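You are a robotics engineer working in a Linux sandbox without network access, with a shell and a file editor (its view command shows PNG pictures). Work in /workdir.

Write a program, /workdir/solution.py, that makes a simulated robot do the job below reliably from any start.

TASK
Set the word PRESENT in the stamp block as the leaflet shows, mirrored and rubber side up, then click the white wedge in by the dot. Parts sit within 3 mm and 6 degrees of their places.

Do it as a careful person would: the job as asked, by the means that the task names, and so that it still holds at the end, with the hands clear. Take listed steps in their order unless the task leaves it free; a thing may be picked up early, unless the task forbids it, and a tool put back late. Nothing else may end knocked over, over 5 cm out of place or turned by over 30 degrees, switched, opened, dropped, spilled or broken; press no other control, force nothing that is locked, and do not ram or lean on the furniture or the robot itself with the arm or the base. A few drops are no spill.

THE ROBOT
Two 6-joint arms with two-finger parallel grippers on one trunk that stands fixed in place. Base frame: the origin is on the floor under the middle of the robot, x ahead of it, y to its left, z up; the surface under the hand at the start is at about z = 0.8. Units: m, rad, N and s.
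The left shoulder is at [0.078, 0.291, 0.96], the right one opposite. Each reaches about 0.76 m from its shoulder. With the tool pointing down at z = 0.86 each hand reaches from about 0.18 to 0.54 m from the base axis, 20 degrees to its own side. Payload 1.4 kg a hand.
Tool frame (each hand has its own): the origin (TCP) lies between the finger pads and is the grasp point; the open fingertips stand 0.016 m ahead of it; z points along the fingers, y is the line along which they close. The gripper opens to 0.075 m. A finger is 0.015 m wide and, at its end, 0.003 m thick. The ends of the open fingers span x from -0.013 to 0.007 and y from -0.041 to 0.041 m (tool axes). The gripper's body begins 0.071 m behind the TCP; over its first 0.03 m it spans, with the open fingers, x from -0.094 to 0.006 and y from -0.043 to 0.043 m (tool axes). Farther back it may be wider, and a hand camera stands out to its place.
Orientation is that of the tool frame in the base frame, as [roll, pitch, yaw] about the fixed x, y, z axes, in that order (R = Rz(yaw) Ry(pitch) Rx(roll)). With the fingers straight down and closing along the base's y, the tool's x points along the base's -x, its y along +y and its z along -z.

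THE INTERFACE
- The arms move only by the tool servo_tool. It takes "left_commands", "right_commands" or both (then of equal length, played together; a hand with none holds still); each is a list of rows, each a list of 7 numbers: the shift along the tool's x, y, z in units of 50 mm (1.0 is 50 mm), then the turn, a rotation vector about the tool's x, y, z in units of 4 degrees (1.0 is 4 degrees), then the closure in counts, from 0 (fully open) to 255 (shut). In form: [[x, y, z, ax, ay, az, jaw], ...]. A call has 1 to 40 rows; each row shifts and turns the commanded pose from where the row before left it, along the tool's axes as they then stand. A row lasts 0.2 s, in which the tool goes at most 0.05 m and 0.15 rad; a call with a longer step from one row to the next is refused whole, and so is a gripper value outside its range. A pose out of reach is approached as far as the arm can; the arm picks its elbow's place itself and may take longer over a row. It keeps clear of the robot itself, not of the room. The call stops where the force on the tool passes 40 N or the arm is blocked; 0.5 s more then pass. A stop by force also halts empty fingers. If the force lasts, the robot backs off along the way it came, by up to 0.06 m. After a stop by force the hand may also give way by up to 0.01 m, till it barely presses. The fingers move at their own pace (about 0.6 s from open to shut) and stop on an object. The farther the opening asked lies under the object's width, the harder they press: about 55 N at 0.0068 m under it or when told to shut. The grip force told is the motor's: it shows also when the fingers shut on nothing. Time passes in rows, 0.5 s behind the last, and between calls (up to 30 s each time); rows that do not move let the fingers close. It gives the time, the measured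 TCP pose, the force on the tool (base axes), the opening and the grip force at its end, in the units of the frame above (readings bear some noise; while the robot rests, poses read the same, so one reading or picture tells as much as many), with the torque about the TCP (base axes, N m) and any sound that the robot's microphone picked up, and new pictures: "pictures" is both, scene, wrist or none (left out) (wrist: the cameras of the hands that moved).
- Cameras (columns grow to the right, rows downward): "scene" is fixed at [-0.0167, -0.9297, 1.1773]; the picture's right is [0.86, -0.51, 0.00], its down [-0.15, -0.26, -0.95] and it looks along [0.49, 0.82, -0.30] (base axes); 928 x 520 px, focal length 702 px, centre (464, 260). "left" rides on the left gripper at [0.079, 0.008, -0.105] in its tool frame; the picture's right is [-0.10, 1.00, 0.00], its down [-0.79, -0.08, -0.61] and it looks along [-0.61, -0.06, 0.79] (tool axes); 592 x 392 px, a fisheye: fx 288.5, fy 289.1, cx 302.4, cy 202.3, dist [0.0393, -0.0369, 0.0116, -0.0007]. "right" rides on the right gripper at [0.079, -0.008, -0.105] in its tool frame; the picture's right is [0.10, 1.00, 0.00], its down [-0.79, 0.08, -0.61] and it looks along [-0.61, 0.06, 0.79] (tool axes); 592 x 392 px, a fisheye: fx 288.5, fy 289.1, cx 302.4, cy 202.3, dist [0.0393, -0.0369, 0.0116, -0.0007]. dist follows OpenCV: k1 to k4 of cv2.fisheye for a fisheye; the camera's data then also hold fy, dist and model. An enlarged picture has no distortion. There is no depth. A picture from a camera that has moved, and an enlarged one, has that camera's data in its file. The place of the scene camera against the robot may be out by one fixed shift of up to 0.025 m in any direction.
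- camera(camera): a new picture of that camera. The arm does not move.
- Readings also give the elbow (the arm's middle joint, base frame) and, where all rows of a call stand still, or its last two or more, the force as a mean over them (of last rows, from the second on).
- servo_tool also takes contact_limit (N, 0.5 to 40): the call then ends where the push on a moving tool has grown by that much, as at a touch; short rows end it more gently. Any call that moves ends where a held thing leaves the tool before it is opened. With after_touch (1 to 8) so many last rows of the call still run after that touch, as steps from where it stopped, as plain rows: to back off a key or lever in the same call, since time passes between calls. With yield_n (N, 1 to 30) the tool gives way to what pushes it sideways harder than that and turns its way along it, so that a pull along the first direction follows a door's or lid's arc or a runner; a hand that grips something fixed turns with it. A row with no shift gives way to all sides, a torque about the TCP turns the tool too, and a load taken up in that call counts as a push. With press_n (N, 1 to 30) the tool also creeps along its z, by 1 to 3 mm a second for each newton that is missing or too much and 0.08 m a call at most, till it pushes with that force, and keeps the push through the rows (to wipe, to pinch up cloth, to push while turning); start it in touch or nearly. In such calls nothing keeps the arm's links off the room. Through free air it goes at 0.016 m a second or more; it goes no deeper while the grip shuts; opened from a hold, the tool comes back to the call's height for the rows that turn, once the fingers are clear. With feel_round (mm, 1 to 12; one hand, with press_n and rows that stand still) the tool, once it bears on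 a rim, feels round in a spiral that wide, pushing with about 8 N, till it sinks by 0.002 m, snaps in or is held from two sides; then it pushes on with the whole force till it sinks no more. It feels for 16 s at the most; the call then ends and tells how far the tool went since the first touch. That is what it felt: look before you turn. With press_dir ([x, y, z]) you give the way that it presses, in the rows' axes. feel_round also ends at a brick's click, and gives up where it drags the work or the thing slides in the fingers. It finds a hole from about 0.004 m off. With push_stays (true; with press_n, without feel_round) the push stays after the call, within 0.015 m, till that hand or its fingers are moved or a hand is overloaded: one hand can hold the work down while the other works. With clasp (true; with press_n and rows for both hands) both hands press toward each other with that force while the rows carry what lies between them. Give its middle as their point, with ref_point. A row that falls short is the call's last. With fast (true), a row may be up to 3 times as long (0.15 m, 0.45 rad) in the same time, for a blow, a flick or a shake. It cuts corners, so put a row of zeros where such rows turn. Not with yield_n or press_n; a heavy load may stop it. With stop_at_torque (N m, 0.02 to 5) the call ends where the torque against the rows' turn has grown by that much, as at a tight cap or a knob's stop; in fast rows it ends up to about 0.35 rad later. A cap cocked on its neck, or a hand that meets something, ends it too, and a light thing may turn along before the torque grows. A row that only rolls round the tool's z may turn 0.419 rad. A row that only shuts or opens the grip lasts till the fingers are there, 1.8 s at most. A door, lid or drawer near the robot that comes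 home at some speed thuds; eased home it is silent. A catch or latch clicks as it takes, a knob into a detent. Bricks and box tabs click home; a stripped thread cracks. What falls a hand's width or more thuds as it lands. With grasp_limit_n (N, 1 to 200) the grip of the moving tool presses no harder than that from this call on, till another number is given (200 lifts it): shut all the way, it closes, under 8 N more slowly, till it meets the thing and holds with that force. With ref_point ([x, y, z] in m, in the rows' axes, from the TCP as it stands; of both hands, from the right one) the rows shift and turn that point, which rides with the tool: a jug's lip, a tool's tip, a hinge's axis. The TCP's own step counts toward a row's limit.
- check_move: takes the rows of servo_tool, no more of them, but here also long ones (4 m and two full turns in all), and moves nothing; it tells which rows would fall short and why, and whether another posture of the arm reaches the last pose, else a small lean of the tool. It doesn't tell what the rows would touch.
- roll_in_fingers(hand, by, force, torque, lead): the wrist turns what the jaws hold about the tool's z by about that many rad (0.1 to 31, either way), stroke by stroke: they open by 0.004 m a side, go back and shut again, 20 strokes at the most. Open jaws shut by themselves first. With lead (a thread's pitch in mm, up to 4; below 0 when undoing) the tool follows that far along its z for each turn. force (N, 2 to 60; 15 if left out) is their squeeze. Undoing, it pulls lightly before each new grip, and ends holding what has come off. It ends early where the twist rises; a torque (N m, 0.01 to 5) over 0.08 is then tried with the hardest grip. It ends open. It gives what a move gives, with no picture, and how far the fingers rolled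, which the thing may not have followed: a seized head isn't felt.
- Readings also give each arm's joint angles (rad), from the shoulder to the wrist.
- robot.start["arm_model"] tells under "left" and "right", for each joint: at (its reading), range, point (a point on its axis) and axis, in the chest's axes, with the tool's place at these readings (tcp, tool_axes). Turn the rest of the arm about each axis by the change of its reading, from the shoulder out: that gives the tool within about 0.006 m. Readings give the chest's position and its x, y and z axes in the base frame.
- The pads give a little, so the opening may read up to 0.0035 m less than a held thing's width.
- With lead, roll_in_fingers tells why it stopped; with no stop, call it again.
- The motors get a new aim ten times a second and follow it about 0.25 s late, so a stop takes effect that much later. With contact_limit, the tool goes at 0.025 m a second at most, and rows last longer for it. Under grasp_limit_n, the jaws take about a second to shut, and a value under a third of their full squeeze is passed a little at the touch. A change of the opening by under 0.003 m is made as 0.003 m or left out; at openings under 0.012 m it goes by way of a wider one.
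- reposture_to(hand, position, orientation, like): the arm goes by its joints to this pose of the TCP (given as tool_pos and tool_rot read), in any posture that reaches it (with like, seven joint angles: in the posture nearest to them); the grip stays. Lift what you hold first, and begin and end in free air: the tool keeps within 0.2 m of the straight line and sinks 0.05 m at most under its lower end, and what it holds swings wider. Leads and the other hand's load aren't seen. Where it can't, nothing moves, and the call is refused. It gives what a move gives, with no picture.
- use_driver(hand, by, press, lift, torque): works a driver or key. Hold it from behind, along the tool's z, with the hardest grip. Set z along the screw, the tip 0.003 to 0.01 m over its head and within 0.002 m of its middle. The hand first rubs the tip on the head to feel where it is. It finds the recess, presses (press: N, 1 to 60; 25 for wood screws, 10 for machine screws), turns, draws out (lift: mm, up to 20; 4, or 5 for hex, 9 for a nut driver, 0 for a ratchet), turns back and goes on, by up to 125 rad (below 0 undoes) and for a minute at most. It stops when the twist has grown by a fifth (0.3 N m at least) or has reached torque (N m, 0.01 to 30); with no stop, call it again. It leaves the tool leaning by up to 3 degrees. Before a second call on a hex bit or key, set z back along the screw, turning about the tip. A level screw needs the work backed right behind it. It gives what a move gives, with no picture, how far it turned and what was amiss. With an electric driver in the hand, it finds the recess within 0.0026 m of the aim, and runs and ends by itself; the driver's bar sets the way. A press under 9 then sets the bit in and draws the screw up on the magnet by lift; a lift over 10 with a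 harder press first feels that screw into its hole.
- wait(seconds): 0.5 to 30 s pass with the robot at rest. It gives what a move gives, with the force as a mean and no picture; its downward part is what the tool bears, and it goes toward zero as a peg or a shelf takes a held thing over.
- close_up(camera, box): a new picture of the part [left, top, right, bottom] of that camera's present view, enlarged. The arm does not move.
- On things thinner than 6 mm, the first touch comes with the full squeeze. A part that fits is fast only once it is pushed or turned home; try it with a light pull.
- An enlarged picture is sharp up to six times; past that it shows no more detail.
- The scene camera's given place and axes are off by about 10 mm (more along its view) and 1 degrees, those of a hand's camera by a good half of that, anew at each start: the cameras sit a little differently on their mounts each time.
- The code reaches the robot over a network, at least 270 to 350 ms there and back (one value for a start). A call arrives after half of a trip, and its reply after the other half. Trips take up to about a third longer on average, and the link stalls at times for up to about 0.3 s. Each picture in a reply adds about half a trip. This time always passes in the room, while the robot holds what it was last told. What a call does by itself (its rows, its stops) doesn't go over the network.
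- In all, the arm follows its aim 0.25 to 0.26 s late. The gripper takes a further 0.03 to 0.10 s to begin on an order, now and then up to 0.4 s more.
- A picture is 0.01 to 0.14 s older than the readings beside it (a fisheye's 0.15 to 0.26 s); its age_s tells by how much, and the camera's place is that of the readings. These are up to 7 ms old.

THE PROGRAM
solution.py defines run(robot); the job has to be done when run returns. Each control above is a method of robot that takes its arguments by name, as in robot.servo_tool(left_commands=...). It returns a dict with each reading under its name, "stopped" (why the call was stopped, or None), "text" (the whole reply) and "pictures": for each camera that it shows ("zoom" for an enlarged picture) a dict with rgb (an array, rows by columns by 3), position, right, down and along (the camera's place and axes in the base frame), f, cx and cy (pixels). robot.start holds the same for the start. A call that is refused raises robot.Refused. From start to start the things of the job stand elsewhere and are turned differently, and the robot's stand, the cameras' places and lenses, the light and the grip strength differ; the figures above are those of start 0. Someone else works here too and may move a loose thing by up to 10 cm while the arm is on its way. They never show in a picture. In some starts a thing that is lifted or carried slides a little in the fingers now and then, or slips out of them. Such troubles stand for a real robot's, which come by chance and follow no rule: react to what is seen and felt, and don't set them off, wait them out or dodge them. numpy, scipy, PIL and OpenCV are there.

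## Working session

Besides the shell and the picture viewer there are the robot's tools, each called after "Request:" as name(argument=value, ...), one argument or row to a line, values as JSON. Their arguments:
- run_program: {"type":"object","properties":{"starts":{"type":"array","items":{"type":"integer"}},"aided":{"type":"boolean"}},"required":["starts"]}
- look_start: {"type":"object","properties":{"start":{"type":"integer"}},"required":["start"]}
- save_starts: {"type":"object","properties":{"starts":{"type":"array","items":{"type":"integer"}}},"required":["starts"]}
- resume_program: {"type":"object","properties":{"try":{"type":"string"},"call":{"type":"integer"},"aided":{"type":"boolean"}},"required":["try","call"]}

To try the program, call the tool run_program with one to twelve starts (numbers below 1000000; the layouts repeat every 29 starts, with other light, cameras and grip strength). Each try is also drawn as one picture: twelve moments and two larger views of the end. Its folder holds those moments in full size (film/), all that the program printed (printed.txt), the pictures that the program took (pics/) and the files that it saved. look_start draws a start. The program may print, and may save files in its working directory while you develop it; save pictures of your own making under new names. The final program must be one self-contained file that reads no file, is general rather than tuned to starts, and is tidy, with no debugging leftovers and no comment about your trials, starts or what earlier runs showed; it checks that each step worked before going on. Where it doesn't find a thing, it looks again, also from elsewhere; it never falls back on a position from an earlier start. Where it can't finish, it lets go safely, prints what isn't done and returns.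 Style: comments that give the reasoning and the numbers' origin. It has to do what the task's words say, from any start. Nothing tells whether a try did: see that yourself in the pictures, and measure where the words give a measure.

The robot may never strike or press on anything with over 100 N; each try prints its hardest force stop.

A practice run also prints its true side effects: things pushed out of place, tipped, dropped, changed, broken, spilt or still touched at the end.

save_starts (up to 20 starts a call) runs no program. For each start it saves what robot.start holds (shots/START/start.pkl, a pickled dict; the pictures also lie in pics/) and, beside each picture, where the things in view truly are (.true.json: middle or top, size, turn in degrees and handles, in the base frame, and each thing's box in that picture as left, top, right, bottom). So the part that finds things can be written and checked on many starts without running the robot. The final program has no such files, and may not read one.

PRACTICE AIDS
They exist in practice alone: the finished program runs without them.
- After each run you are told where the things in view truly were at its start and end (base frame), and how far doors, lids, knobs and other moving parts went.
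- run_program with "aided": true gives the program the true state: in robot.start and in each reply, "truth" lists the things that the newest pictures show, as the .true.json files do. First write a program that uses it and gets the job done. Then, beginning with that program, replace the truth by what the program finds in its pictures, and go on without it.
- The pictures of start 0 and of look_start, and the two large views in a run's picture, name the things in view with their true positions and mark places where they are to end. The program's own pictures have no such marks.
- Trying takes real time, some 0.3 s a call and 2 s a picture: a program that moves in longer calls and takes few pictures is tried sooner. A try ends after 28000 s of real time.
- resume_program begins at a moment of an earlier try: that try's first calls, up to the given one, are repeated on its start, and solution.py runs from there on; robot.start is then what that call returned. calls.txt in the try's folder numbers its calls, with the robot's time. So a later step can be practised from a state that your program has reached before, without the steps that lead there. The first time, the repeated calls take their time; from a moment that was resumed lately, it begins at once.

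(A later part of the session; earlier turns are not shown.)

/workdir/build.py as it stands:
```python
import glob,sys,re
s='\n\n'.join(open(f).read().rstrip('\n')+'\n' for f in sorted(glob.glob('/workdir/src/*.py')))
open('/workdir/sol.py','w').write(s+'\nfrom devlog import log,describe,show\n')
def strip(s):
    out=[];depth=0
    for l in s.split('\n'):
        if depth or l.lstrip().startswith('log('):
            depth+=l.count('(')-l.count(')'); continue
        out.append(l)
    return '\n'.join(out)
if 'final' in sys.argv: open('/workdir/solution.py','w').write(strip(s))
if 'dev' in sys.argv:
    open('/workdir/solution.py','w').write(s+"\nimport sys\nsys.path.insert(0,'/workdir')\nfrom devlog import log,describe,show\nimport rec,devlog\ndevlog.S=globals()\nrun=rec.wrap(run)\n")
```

```bash
cd /workdir && echo "GLARE={123:('left',2.2),151:('left',2.2),139:('right',2.2)}" > glare.txt && python3 build.py dev && cp sol.py sol_024.py && cat solution.py
```

```text
"""Set PRESENT in the stamp block, mirrored and rubber side up, and click the wedge in.

The arms' readings are off by millimetres and degrees, so all fine work is judged in the hand
cameras. Each picture is fitted to the block and its board, which tells where that hand truly is.
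Parts are found by colour and outline. A part that lies on its side, or that no hand can bring to
the slot the right way round, is first set down elsewhere on the board and taken anew.

Unless a comment says otherwise, places are in metres in the block's frame: origin in the middle
of its top, x away from the robot, y along the slot away from the dot, z up. A pose is a 4 x 4
matrix, and most helpers also take stacks of them.
"""
from contextlib import suppress
from functools import cached_property
from itertools import product

import cv2
import numpy as np
from scipy import sparse
from scipy.spatial import ConvexHull
from scipy.spatial.transform import Rotation

rad = np.radians
norm = np.linalg.norm
UP = np.array([0.0, 0.0, 1.0])


# ---------------------------------------------------------------------------------------------
# Geometry
# ---------------------------------------------------------------------------------------------

def rot(axis, angle):
    """Rotation about the x, y or z axis (0, 1, 2)."""
    angle = np.asarray(angle, float)
    i, j = (axis + 1) % 3, (axis + 2) % 3
    R = np.zeros(angle.shape + (3, 3))
    R[..., axis, axis] = 1
    R[..., i, i] = R[..., j, j] = np.cos(angle)
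    R[..., j, i], R[..., i, j] = np.sin(angle), -np.sin(angle)
    return R


def pose(R=np.eye(3), p=(0, 0, 0)):
    R, p = np.asarray(R, float), np.asarray(p, float)
    T = np.zeros(np.broadcast_shapes(R.shape[:-2], p.shape[:-1]) + (4, 4))
    T[..., :3, :3], T[..., :3, 3], T[..., 3, 3] = R, p, 1
    return T


def inv(T):
    R = np.swapaxes(T[..., :3, :3], -1, -2)
    return pose(R, -(R @ T[..., :3, 3:])[..., 0])


def apply(T, points):
    return np.asarray(points) @ np.swapaxes(T[..., :3, :3], -1, -2) + T[..., None, :3, 3]


def twist(v):
    """The pose of a shift and a rotation vector, given as six numbers."""
    v = np.array(v, float)
    return pose(Rotation.from_rotvec(v[..., 3:]).as_matrix(), v[..., :3])


def untwist(T):
    return np.concatenate([T[..., :3, 3], Rotation.from_matrix(T[..., :3, :3]).as_rotvec()], -1)


def unit(v):
    return v / (norm(v, axis=-1, keepdims=True) + 1e-12)


def ramp(value, low, high):
    """0 at low, 1 at high."""
    return np.clip((value - low) / (high - low), 0, 1)


def grid(xs, ys, zs):
    return np.stack(np.meshgrid(xs, ys, zs, indexing="ij"), -1).reshape(-1, 3).astype(float)


def rectangle(half_x, half_y, z, x=0.0):
    """Corners of a level rectangle, anticlockwise from above."""
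    return np.array([[x + a * half_x, b * half_y, z] for a, b in ((-1, -1), (1, -1), (1, 1), (-1, 1))])


def segment(a, b, step):
    """Evenly spaced points on an edge, each with the edge's direction: rows of six numbers."""
    a, b = np.asarray(a, float), np.asarray(b, float)
    n = max(1, round(norm(b - a) / step))
    return np.hstack([a + (np.arange(n)[:, None] + 0.5) / n * (b - a), np.tile(unit(b - a), (n, 1))])


def outline(corners, step):
    return np.vstack([segment(a, b, step) for a, b in zip(corners, np.roll(corners, -1, 0))])


def solid(corners):
    """The planes (outward normal, offset) that bound the convex hull of the corners."""
    planes = ConvexHull(corners).equations
    return planes[np.unique(planes.round(5) + 0.0, axis=0, return_index=True)[1]]


def hidden(eye, points, solids, skin=-2e-4):
    """Which points the solids, thickened by skin, hide from the eye (or each from its own eye)."""
    result = np.zeros(len(points), bool)
    for planes in solids:
        a = eye @ planes[:, :3].T + planes[:, 3] - skin
        b = points @ planes[:, :3].T + planes[:, 3] - skin
        t = a / np.where(np.abs(a - b) < 1e-12, -1e-12, a - b)
        result |= np.where(a > b, t, 0).max(1) < np.where(a > b, 1, t).min(1).clip(None, 1)
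    return result


def carried(T, solids):
    return [planes @ inv(T) for planes in solids]


# ---------------------------------------------------------------------------------------------
# The arm's kinematics (base frame), from robot.start["arm_model"]
# ---------------------------------------------------------------------------------------------

SIDES = {"left": 1, "right": -1}
# Joints: base, shoulder, elbow, wrist pitch, wrist yaw, roll. The elbow is kept 0.4 rad short of
# straight, where small shifts of the tool would need large turns.
JOINT_LOW = np.array([-2.583, -1.536, 0.4, -1.536, -1.536, -2.059])
JOINT_HIGH = np.array([2.583, 2.059, 3.054, 1.536, 1.536, 2.059])
SHOULDER, UPPER_ARM, FOREARM, WRIST = 0.02, 0.264, (0.245, 0.06), 0.074
FLANGE_TO_TCP = np.array([0.0439, 0, 0.1663])
FORWARD = rot(1, np.pi / 2)
DOWN = rot(1, np.pi)


def arm_base(side):
    return np.array([0.06, 0.3 * SIDES[side], 0.96])


def links(side, q):
    """The poses behind each of the six joints, and last that of the tool."""
    q = np.asarray(q, float)
    steps = [pose(rot(2, q[..., 0]), arm_base(side)),
             pose(rot(1, q[..., 1]), (SHOULDER, 0, 0)),
             pose(rot(1, q[..., 2] - np.pi / 2), (0, 0, UPPER_ARM)),
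             pose(rot(1, q[..., 3]), (FOREARM[0], 0, FOREARM[1])),
             pose(rot(2, q[..., 4]), (WRIST, 0, 0)),
             pose(FORWARD @ rot(2, q[..., 5])),
             pose(p=FLANGE_TO_TCP)]
    chain = steps[:1]
    for step in steps[1:]:
        chain.append(chain[-1] @ step)
    return chain


def fk(side, q):
    return links(side, q)[-1]


def ik(side, T):
    """Joint angles for a tool pose, elbow up. Out of reach, the elbow lies beyond its range."""
    R = T[..., :3, :3]
    wrist = T[..., :3, 3] - R @ FLANGE_TO_TCP - arm_base(side)
    base = np.arctan2(wrist[..., 1], wrist[..., 0])
    along = (rot(2, -base) @ R)[..., 2]
    yaw = np.arcsin(np.clip(along[..., 1], -1, 1))
    pitch = np.arctan2(-along[..., 2], along[..., 0])
    out = np.hypot(wrist[..., 0], wrist[..., 1]) - SHOULDER - WRIST * np.cos(pitch)
    high = wrist[..., 2] + WRIST * np.sin(pitch)
    span = np.hypot(out, high)
    cosine = (UPPER_ARM ** 2 + span ** 2 - np.hypot(*FOREARM) ** 2) / (2 * UPPER_ARM * span)
    upper = np.arctan2(high, out) + np.arccos(np.clip(cosine, -1, 1))
    fore = (np.arctan2(FOREARM[1], FOREARM[0])
            - np.arctan2(high - UPPER_ARM * np.sin(upper), out - UPPER_ARM * np.cos(upper)))
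    rest = np.swapaxes(rot(2, base) @ rot(1, pitch) @ rot(2, yaw) @ FORWARD, -1, -2) @ R
    return np.stack([base, np.pi / 2 - upper, np.where(np.abs(cosine) < 1, fore + upper, 0),
                     pitch - fore, yaw, np.arctan2(rest[..., 1, 0], rest[..., 0, 0])], -1)


def joint_room(q):
    """How far the tightest joint is from its limit."""
    return np.minimum(q - JOINT_LOW, JOINT_HIGH - q).min(-1)


def attitude(yaw, tilt):
    """Fingers down, turned by yaw and leaning by tilt toward the camera's side (degrees)."""
    return rot(2, rad(yaw)) @ rot(1, -rad(tilt)) @ DOWN


def nominal_mount(side):
    """The hand camera in the tool frame, as the robot's description gives it."""
    s = SIDES[side]
    right, along = np.array([-0.0976 * s, 0.9952, 0]), np.array([-0.6092, -0.0597 * s, 0.7908])
    R = Rotation.from_matrix(np.c_[right, np.cross(along, right), along]).as_matrix()
    return pose(R, (0.0792, 0.0078 * s, -0.1047))


# ---------------------------------------------------------------------------------------------
# The things, as measured in close-ups
# ---------------------------------------------------------------------------------------------

BLOCK_X, BLOCK_Y = 0.025, 0.0875                  # half sizes
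SLOT_X, SLOT_Y, SLOT_Z = 0.0116, 0.0686, -0.009   # half sizes, and the floor
BOARD_MID, BOARD_X, BOARD_Y, BOARD_Z = -0.03, 0.105, 0.23, -0.024
TABLE_Z = -0.033
DOT_Y, DOT_RADIUS = -0.078, 0.0052
CLEAT_X, CLEAT_Y, CLEAT_Z = 0.033, 0.096, -0.016  # the cleats round the block's corners
PART_Y = 0.011                                    # every part is 22 mm across the slot

# Colour as hue (degrees) and saturation in the plane of View.chroma.
COLOURS = {"orange": (62, 1.36), "blue": (250, 0.82), "red": (31, 1.17), "green": (137, 0.74),
           "yellow": (80, 1.42), "teal": (202, 0.69), "pink": (11, 0.69), "purple": (316, 0.51)}
BOARD_COLOUR = np.array([160.0, 142.0, 112.0])    # in a picture of middling brightness and cast
BOARD_CHROMA = np.array([0.095, 0.247])

# The rubber letters seen from above, hence mirrored: loops of x, y in tenths of a millimetre.
GLYPHS = {
    "T": ["-67,85 67,85 67,55 17,55 17,-85 -17,-85 -17,55 -67,55"],
    "N": ["-84,85 -48,85 -48,-25 54,85 84,85 84,-85 48,-85 48,25 -54,-85 -84,-85"],
    "E": ["-56,85 59,85 59,-85 -59,-85 -59,-55 18,-55 18,-15 -54,-15 -54,15 18,15 18,55 -56,55"],
    "S": ["-9,86 -32,80 -46,71 -46,34 -21,50 -6,55 12,51 17,41 10,29 -26,7 -45,-10 -54,-38 -48,-59 "
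          "-34,-75 -18,-83 4,-86 30,-80 52,-66 52,-24 31,-43 8,-54 -10,-51 -17,-38 -10,-25 28,-1 "
          "45,14 54,40 50,58 34,76 16,83"],
    "R": ["72,85 4,85 -13,78 -26,67 -35,51 -36,26 -31,11 -14,-6 -74,-85 -30,-85 6,-34 20,-21 36,-19 "
          "36,-85 72,-85", "36,53 36,16 20,16 6,22 1,34 5,46 18,53"],
    "P": ["62,85 -8,85 -27,82 -43,75 -55,63 -63,45 -62,17 -54,2 -41,-9 -22,-15 24,-18 24,-85 62,-85",
          "22,52 22,16 -7,16 -17,20 -23,33 -18,47 -4,52"],
    "L": ["14,85 47,85 47,-85 -48,-85 -48,-53 14,-53"],
    "A": ["-10,85 10,85 78,-85 46,-85 27,-41 -27,-41 -46,-85 -78,-85", "0,32 13,-6 -13,-6"],
}

# The leaflet's order, from the slot's far end to the dot: letter, colour, width.
WORD = [("T", "orange", 0.018), ("N", "blue", 0.021), ("E", "red", 0.016), ("S", "green", 0.015),
        ("E", "red", 0.016), ("R", "yellow", 0.019), ("P", "teal", 0.017), ("wedge", None, 0.014)]
SPARES = [("L", "pink", 0.014), ("A", "purple", 0.020)]


def ground(points):
    """Height of the table, the board, the cleats or the block under the points."""
    x, y = np.abs(points[..., 0]), np.abs(points[..., 1])
    z = np.where((np.abs(points[..., 0] - BOARD_MID) < BOARD_X) & (y < BOARD_Y), BOARD_Z, TABLE_Z)
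    z = np.where((x < CLEAT_X) & (y < CLEAT_Y) & (y > SLOT_Y) & (x > 0.008), CLEAT_Z, z)
    z = np.where((x < BLOCK_X) & (y < BLOCK_Y), 0.0, z)
    # The slot counts as a little larger, or a part seen slightly off in it would be put on its rim.
    return np.where((x < SLOT_X + 0.0012) & (y < SLOT_Y + 0.002), SLOT_Z, z)


class Fixture:
    """The edges of the block and its board, against which every picture is placed."""

    def __init__(self):
        turn = np.arange(16) * np.pi / 8
        dot = np.c_[DOT_RADIUS * np.cos(turn), DOT_Y + DOT_RADIUS * np.sin(turn), np.full(16, 0.0008)]
        groups = {"rim": outline(rectangle(BLOCK_X, BLOCK_Y, 0), 0.003),
                  "foot": outline(rectangle(BLOCK_X, BLOCK_Y, BOARD_Z + 0.001), 0.004),
                  "slot": outline(rectangle(SLOT_X, SLOT_Y, 0), 0.003),
                  "floor": outline(rectangle(SLOT_X, SLOT_Y, SLOT_Z), 0.005),
                  "dot": outline(dot, 0.01),
                  "board": outline(rectangle(BOARD_X, BOARD_Y, BOARD_Z, BOARD_MID), 0.008),
                  "board foot": outline(rectangle(BOARD_X, BOARD_Y, TABLE_Z + 0.0018, BOARD_MID), 0.012)}
        self.edges = np.vstack(list(groups.values()))
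        self.names = np.concatenate([[name] * len(edges) for name, edges in groups.items()])
        self.short = np.abs(self.edges[:, 3]) > 0.5             # those across the slot
        self.solids = [solid(grid((BOARD_MID - BOARD_X, BOARD_MID + BOARD_X), (-BOARD_Y, BOARD_Y),
                                  (TABLE_Z, BOARD_Z)))]
        for s in (1, -1):
            self.solids += [solid(grid((s * SLOT_X, s * BLOCK_X), (-BLOCK_Y, BLOCK_Y), (BOARD_Z, 0))),
                            solid(grid((-BLOCK_X, BLOCK_X), (s * SLOT_Y, s * BLOCK_Y), (BOARD_Z, 0)))]
            self.solids += [solid(grid((s * 0.008, s * CLEAT_X), (t * SLOT_Y, t * CLEAT_Y), (BOARD_Z, CLEAT_Z)))
                            for t in (1, -1)]


FIXTURE = Fixture()
BODY, OUTSIDE, PLATE, RUBBER = range(4)           # what a spot of a picture may show
CORNER, PLATE_FOOT, LETTER_FOOT, LETTER_TOP = range(4)             # kinds of edges
BODY_TOP, PLATE_TOP = 0.0088, 0.0105              # of a stamp, from its middle


class Part:
    """A stamp or the wedge. Its frame: x along its width, y up the letter, z to the rubber side."""

    def __init__(self, name, colour, width):
        self.name, self.colour = name, colour
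        self.pose = None                          # where it was last seen; None once it is lifted
        self.lost = True                          # it is neither there nor in a hand
        self.detail = 0                           # pixels to the millimetre in the picture that gave the pose
        self.seated = False
        self.tried = []                           # hands and tool orientations that failed to take it
        self.sought = []                          # from where it has been looked for
        self.symmetric = name in ("N", "wedge")   # alike after a half turn about z
        a, b = width / 2, PART_Y
        if colour:    # a body with a chamfered foot, then a pale plate, then the rubber letter
            c, top, taper, inset = 0.012, BODY_TOP, 0.0012, 0.0012
        else:         # the wedge tapers on all sides toward its foot
            c, top, taper, inset = 0.01025, 0.01025, 0.0045, 0.003
        self.half = np.array([a, b, c])
        rings = [rectangle(a - inset, b - inset, -c), rectangle(a, b, taper - c), rectangle(a, b, top)]
        plate = [rectangle(a - 0.001, b - 0.001, z) for z in (BODY_TOP, PLATE_TOP)] * bool(colour)
        self.pieces = [solid(np.vstack(piece)) for piece in (rings, plate) if piece]
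        self.solid = solid(np.vstack(rings + plate))
        loops = [np.array([pair.split(",") for pair in loop.split()], np.float32) * 1e-4
                 for loop in GLYPHS.get(name, [])]

        # Points on its edges, each with its kind and the normals of the two faces that meet there.
        edges = [outline(ring, 0.002) for ring in rings]
        edges += [segment(p, q, 0.002) for low, high in zip(rings, rings[1:]) for p, q in zip(low, high)]
        edges, body = np.vstack(edges), self.pieces[0]
        self.skin = np.vstack([edges[:, :3], rectangle(a * 0.6, b * 0.7, c)])
        groups = [(edges, CORNER, body[np.argsort(-(edges[:, :3] @ body[:, :3].T + body[:, 3]))[:, :2], :3])]
        raised = [(ring, PLATE_FOOT) for ring in plate[:1]]
        for k, loop in enumerate(loops):          # anticlockwise, but a hole clockwise
            loop = loop if (cv2.contourArea(loop * 1e3, True) > 0) == (k == 0) else loop[::-1]
            for z, kind in ((PLATE_TOP, LETTER_FOOT), (c, LETTER_TOP)):
                raised.append((np.c_[loop, np.full(len(loop), z)], kind))
        for ring, kind in raised:
            edges = outline(ring, 0.002)
< truncated lines 314-1997 >
...hand.load else None)
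        hand.set_jaw(hand.opening + 0.012)
        hand.rise(0.035, room)

    def carry(self, T):
        hand = self.hand
        hand.travel(hand.solve(T @ inv(hand.load[1])), self.room())

    def put_down(self, T):
        hand = self.hand
        self.carry(pose(p=0.022 * UP) @ T)
        tool = T @ inv(hand.load[1])               # a slip in the fingers must not turn the hand
        self.check_load()
        part, held = hand.load
        tool = part.settled(tool @ held) @ inv(held)
        self.check_room(tool, load=hand.load)
        hand.straight(tool, free=False)
        hand.settle(tool, (0.005, 0.005, 0.002), free=False)
        self.let_go()

    def recover(self):
        """Frees the hand: what it still holds goes down where there is room."""
        hand = self.hand
        for attempt in range(6):
            try:
                if hand.load and hand.is_empty():
                    self.release().lost = True
                if not hand.load:
                    # Above the parts it is free already, and higher up it might meet the leaflet.
                    tip = apply(hand.tool, TIP[:1])[0]
                    return self.let_go() if tip[2] < ground(tip) + 0.032 else None
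                hand.rise(0.025, self.room())
                self.check_load()
                (part, held), room = hand.load, self.room()
                tips = Rotation.from_rotvec(np.outer(rad([0, 90, -90]), hand.tool[:3, 1])).as_matrix()
                faces = np.array([flattened(pose(R) @ hand.tool @ held)[:3, :3] for R in tips])
                R = (rot(2, rad(np.arange(0, 360, 15)))[:, None] @ faces).reshape(-1, 1, 3, 3)
                poses = part.settled(pose(R, free_places(room)).reshape(-1, 4, 4))
                costs = hand.strain(poses @ inv(held), room, hand.opening + 0.01) + poses[:, 2, 2] * -0.5
                return self.put_down(poses[np.argsort(costs)[3 * attempt]])
            except Setback:
                log("RECOVER")
                continue
        if hand.load:                              # no better place can be reached: straight down
            part, held = hand.load
            hand.straight(part.settled(hand.tool @ held) @ inv(held), free=False)
        self.let_go()

    # ----- The slot

    def place_of(self, part):
        """The y of a part's middle in the finished row."""
        widths = [2 * other.half[0] for other in self.word[:self.word.index(part)]]
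        return SLOT_Y - sum(widths) - part.half[0]

    def entry_of(self, part):
        """The y at which a part comes down: a little short of the row, but a stamp within the slot."""
        end = min([SLOT_Y] + [other.pose[1, 3] - other.half[0] for other in self.stamps if other.seated])
        return max(end - part.half[0] - INSERT_GAP, (end - SLOT_Y) / 2 if part.colour else -np.inf)

    def stands_in_row(self, part, T):
        """Whether the part at T stands in the slot the right way round, and at most 9 mm short, so
        that the next can push it home. Until it clicks, the wedge stands up to 3 mm high."""
        x, y, z = T[:3, 3]
        turned = min(difference(part, T, pose(goal[:3, :3], T[:3, 3])) for goal in slot_poses(part, 0))
        return (turned < 0.003 and abs(x) < 0.003 and -0.009 < y - self.place_of(part) < 0.005
                and z - part.half[2] < SLOT_Z + 0.0043)

    def seat(self, part):
        """Notes that the part is in the row, and has pushed the earlier ones along."""
        part.seated, part.lost = True, False
        short = np.clip(self.place_of(part) - part.pose[1, 3] - 0.002, 0, None)
        for other in self.stamps[:self.word.index(part) + 1]:
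            y = max(self.place_of(other) - short, -1 if other is part else other.pose[1, 3])
            other.pose = pose(rot(2, -np.pi / 2), (0, y, SLOT_Z + other.half[2]))

    def insert(self, goal):
        """Brings the held part down at goal, pushes it up to the row and leaves it in the slot."""
        hand, part = self.hand, self.hand.load[0]
        entry, place, depth = goal[1, 3], self.place_of(part), INSERT_DEPTH
        aside = np.zeros(3)

        def foot():
            return apply(hand.tool @ hand.load[1], [-part.half[2] * UP])[0]

        def move_foot(y, z, free=False):
            hand.straight(pose(goal[:3, :3], aside + (0, y, z + part.half[2])) @ inv(hand.load[1]), 0.006, free)

        def check():
            if not self.check_load():
                raise Setback(f"the {part.name} cannot be made out in the fingers")
            self.check_room(goal @ inv(hand.load[1]))

        def slide():
            aside[1] = 0
            for push in (0.004, 0.007, 0.01):
                move_foot(place + push, -depth)
                log("slid", push, "lag %.1f z %.1f" % ((place + push - foot()[1]) * 1e3, foot()[2] * 1e3), hand.reply[hand.side + "_force"])
                if foot()[1] < place + push - 0.003 or foot()[2] > -0.0025:    # it has met the row, or risen out
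                    break
            return foot()[2] < -0.004

        self.carry(pose(p=(INSERT_DEPTH + 0.024) * UP) @ goal)
        check()
        self.row_in_doubt = True
        move_foot(entry, 0.019, free=True)         # lined up while still above the row's letters
        move_foot(entry, 0.005, free=True)
        log("beside", ((foot() - (0, entry, 0)) * 1e3).round(1), hand.reply[hand.side + "_force"])
        if foot()[2] > 0.011:
            raise Setback(f"the {part.name} has come down on something")
        if part is self.wedge:
            # The slot has just 1.2 mm to spare for it, so from over the rim it first closes up the row.
            move_foot(place + 0.002, 0.004)
            log("closed", ((foot() - (0, place, 0)) * 1e3).round(1), hand.reply[hand.side + "_force"])
            entry = place - 0.0006
        # The slot's play and the foot's chamfer take in about 1.2 mm of error, and the arm scatters
        # by nearly as much. So it tries lightly, and lifts off again if the part stops on the rim.
        for attempt in range(10):
            if attempt % 3 == 0:
                check()
            move_foot(entry, -depth)
            if foot()[2] < -0.0025:
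                check()
            log("down", ((foot() - (0, entry, 0)) * 1e3).round(1), (aside * 1e3).round(1), np.degrees(untwist(hand.tool @ hand.load[1] @ inv(goal))[3:]).round(1), hand.reply[hand.side + "_force"])
            if foot()[2] >= -0.0025:
                aside[:2] = (aside - 0.35 * (foot() - (0, entry, 0)))[:2].clip(-0.0025, 0.0025)
            elif part is self.wedge or slide():
                break
            else:                                  # in some postures the arm ends its moves high
                depth = min(depth + 0.003, 0.013)
            move_foot(entry, max(foot()[2], 0) + 0.005, free=bool(part.colour))
        else:
            raise Setback(f"the {part.name} does not go into the slot")
        y = min(foot()[1], place)
        self.let_go()
        part.pose, part.detail = pose(goal[:3, :3], (0, y, SLOT_Z + part.half[2])), np.inf
        for either in self.hands:                  # a push on the block may slide the board a little
            either.covariance += 0.0015 ** 2 * SLIDE

    def check_seat(self, part, view):
        """Whether a close-up from that view shows the part standing in the row as it was put."""
        zoom, solids = self.hand.enlarge(view, part.pose[:3, 3], 0.07), self.solids(part)
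        starts = [pose(p=(0, shift, 0)) @ part.pose for shift in (0, -0.003, 0.003, -0.006, 0.006)]
        prior = firmness((0.001, 0.01, 0.0005 if part.colour else 0.003, 0.01, 0.01, 0.03))
        poses = [fit_part(zoom, part, start, lambda _: start, prior, solids) for start in starts]
        # The expected pose gets a head start. The wedge needs more, as the slot hides its foot and
        # the little that shows suits other poses nearly as well.
        found = ranked((merit(zoom, part, T, solids) + (0.02 if part.colour else 0.08), T) for T in poses)
        score, T = ranked(found + locate(zoom, part, found[0][1][:3, 3], 10, solids))[0]
        log("seat", part.name, "%.2f expected %.2f" % (score, found[0][0]), self.stands_in_row(part, T), describe(T, part), show(zoom, part, T))
        if score < SURE or not self.stands_in_row(part, T):
            return False
        part.pose = T
        return True

    def look_over(self):
        """The parts of the row that none of up to three looks at it shows in their places."""
        doubtful, views = [part for part in self.word if part.seated], []
        while doubtful and len(views) < 3:
            middle = np.array([0, np.mean([self.place_of(part) for part in doubtful]), 0])
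            self.go_and_see(middle, 0.19, seen_from=[view.eye for view in views])
            views.append(self.look())
            if views[-1].placed:
                doubtful = [part for part in doubtful if not self.check_seat(part, views[-1])]
        if doubtful and not any(view.placed for view in views):
            raise Setback("the block is no longer where it was")
        return doubtful

    # ----- The steps

    def advance(self, part):
        """Brings the part one grasp nearer to its place in the row."""
        plan = self.pick(part)
        cost, direct, T = plan.destination(self.hand.load[1], self.room())
        log("destination", "%.2f" % cost, direct, describe(T), "tilt %.0f" % tilt_of((T @ inv(self.hand.load[1]))[:3, :3]))
        if not np.isfinite(cost):
            raise Setback(f"the {part.name} sits badly in the fingers")
        if direct:
            self.insert(T)
            if self.check_seat(part, self.look()):
                self.seat(part)
                self.row_in_doubt = part is self.wedge             # the full row is looked over anyway
        else:
            self.put_down(T)

    def take_out(self, part):
        """Lays a part from the block back on the board, where all of it can be seen."""
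        part.seated = False
        self.inspect(part)
        if part.on_block:
            self.row_in_doubt = True
            self.pick(part)
            self.recover()

    def press_wedge(self):
        """Presses on the wedge with the shut fingertips until it clicks."""
        # The fingertips lie across the slot, to keep off the taller stamp beside the wedge. Leaning
        # by 15 degrees, they press with their front edge, and that stands right under the wrist.
        wedge, tip = self.wedge, np.array([0.006, 0, 0.016])
        yaws, tilts, _ = grid(np.arange(-30, 31, 10), np.arange(5, 41, 5), [0]).T
        R = attitude(yaws, tilts)
        top = np.array([0, self.place_of(wedge) - 0.001, SLOT_Z + 2 * wedge.half[2]])
        tools = pose(R, top - R @ tip)
        costs = np.array([hand.strain(tools, self.room(wedge, hand), 0.0) + 0.7 * (hand is not self.hand)
                          + np.abs(yaws) / 30 + np.abs(tilts - 15) / 15 + repeats(wedge.tried, hand, R, 12)
                          for hand in self.hands])
        if not np.isfinite(costs.min()):
            raise Setback("no hand reaches the wedge's top")
        which, best = np.unravel_index(costs.argmin(), costs.shape)
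        hand, tool = self.hands[which], tools[best]
        wedge.tried.append((hand, R[best]))
        log("press", costs.min(), hand.side, yaws[best], tilts[best])
        self.use(hand)
        hand.jaw, self.row_in_doubt = 0.0, True
        hand.travel(hand.solve(pose(p=0.028 * UP) @ tool), self.room())
        self.look()
        for _ in range(3):                         # until the tips have come down on its middle
            hand.straight(pose(p=0.012 * UP) @ tool)
            self.look()
            hand.straight(tool, 0.006, free=False)
            miss = apply(hand.tool, [tip])[0] - top
            log("landed", miss * 1e3, hand.reply[hand.side + "_force"])
            if (np.abs(miss[:2]) < (0.003, 0.002)).all():
                break
        # Push fits take up to 30 N, of which the touch gives about 4. Rocking frees a wedge that sticks.
        rocking = 2 * np.array([(0, 0, 0), (1, 0, 0), (0, -1, 0), (-1, 0, 0), (0, 1, 0), (0, 0, 0)])
        for force in (15, 26):
            if not hand.clicked:
                hand.push(tip, rocking - force * UP)
                log("pressed", force, (apply(hand.tool, [tip])[0] - top) * 1e3, hand.reply[hand.side + "_force"], hand.reply.get("heard"))
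        hand.straight(pose(p=0.03 * UP) @ tool)
        if not hand.clicked:
            raise Setback("the wedge did not click")

    def go_on(self):
        """Takes the next step, in the leaflet's order, and tells whether the wedge has clicked."""
        if self.clicked:
            return True
        if self.row_in_doubt:
            for part in self.look_over():
                part.seated = False
            self.row_in_doubt = False
        part = next((part for part in self.word if not part.seated), None)
        if part is None:
            self.press_wedge()
            return True
        self.inspect(part)
        # If it is amiss, it and all after it come off the block, starting at the row's open end.
        amiss = [other for other in self.word[self.word.index(part):] if other.on_block]
        if self.stands_in_row(part, part.pose):
            self.seat(part)
        elif amiss:
            self.take_out(amiss[-1])
        else:
            self.advance(part)
        return False

    def persist(self, step, patience):
        """Repeats a step until it tells that it is through. A setback counts as four steps."""
        trouble = "it did not come out right"
        while patience > 0:
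            patience -= 1
            try:
                if step():
                    return
            except (Setback, ValueError, IndexError) as setback:   # the latter from a fit with no data
                log("SETBACK", setback)
                trouble, patience = setback, patience - 3
                self.recover()
        raise Setback(trouble)


def run(robot):
    job = Job(robot)
    try:
        job.survey()
        with suppress(Setback):                    # what it misses is sought again when its turn comes
            job.persist(job.look_round, 12)
        job.persist(job.go_on, 120)
        doubts = [f"The last look is unclear on the {part.name}." for part in job.look_over()]
        print("PRESENT is set, and the wedge has clicked in.", *doubts)
    except Setback as setback:
        missing = [stamp.name for stamp in job.stamps if not stamp.seated] + ["wedge"] * (not job.clicked)
        print(f"Not done: {setback}. Not in place: {', '.join(missing) or 'nothing that is known'}.")
    try:
        if job.leaflet is not None:
            job.hand.travel(job.hand.home, job.room())
    except Setback as setback:
        print(f"The hand stays where it is: {setback}.")

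import sys
sys.path.insert(0,'/workdir')
from devlog import log,describe,show
import rec,devlog
devlog.S=globals()
run=rec.wrap(run)
```

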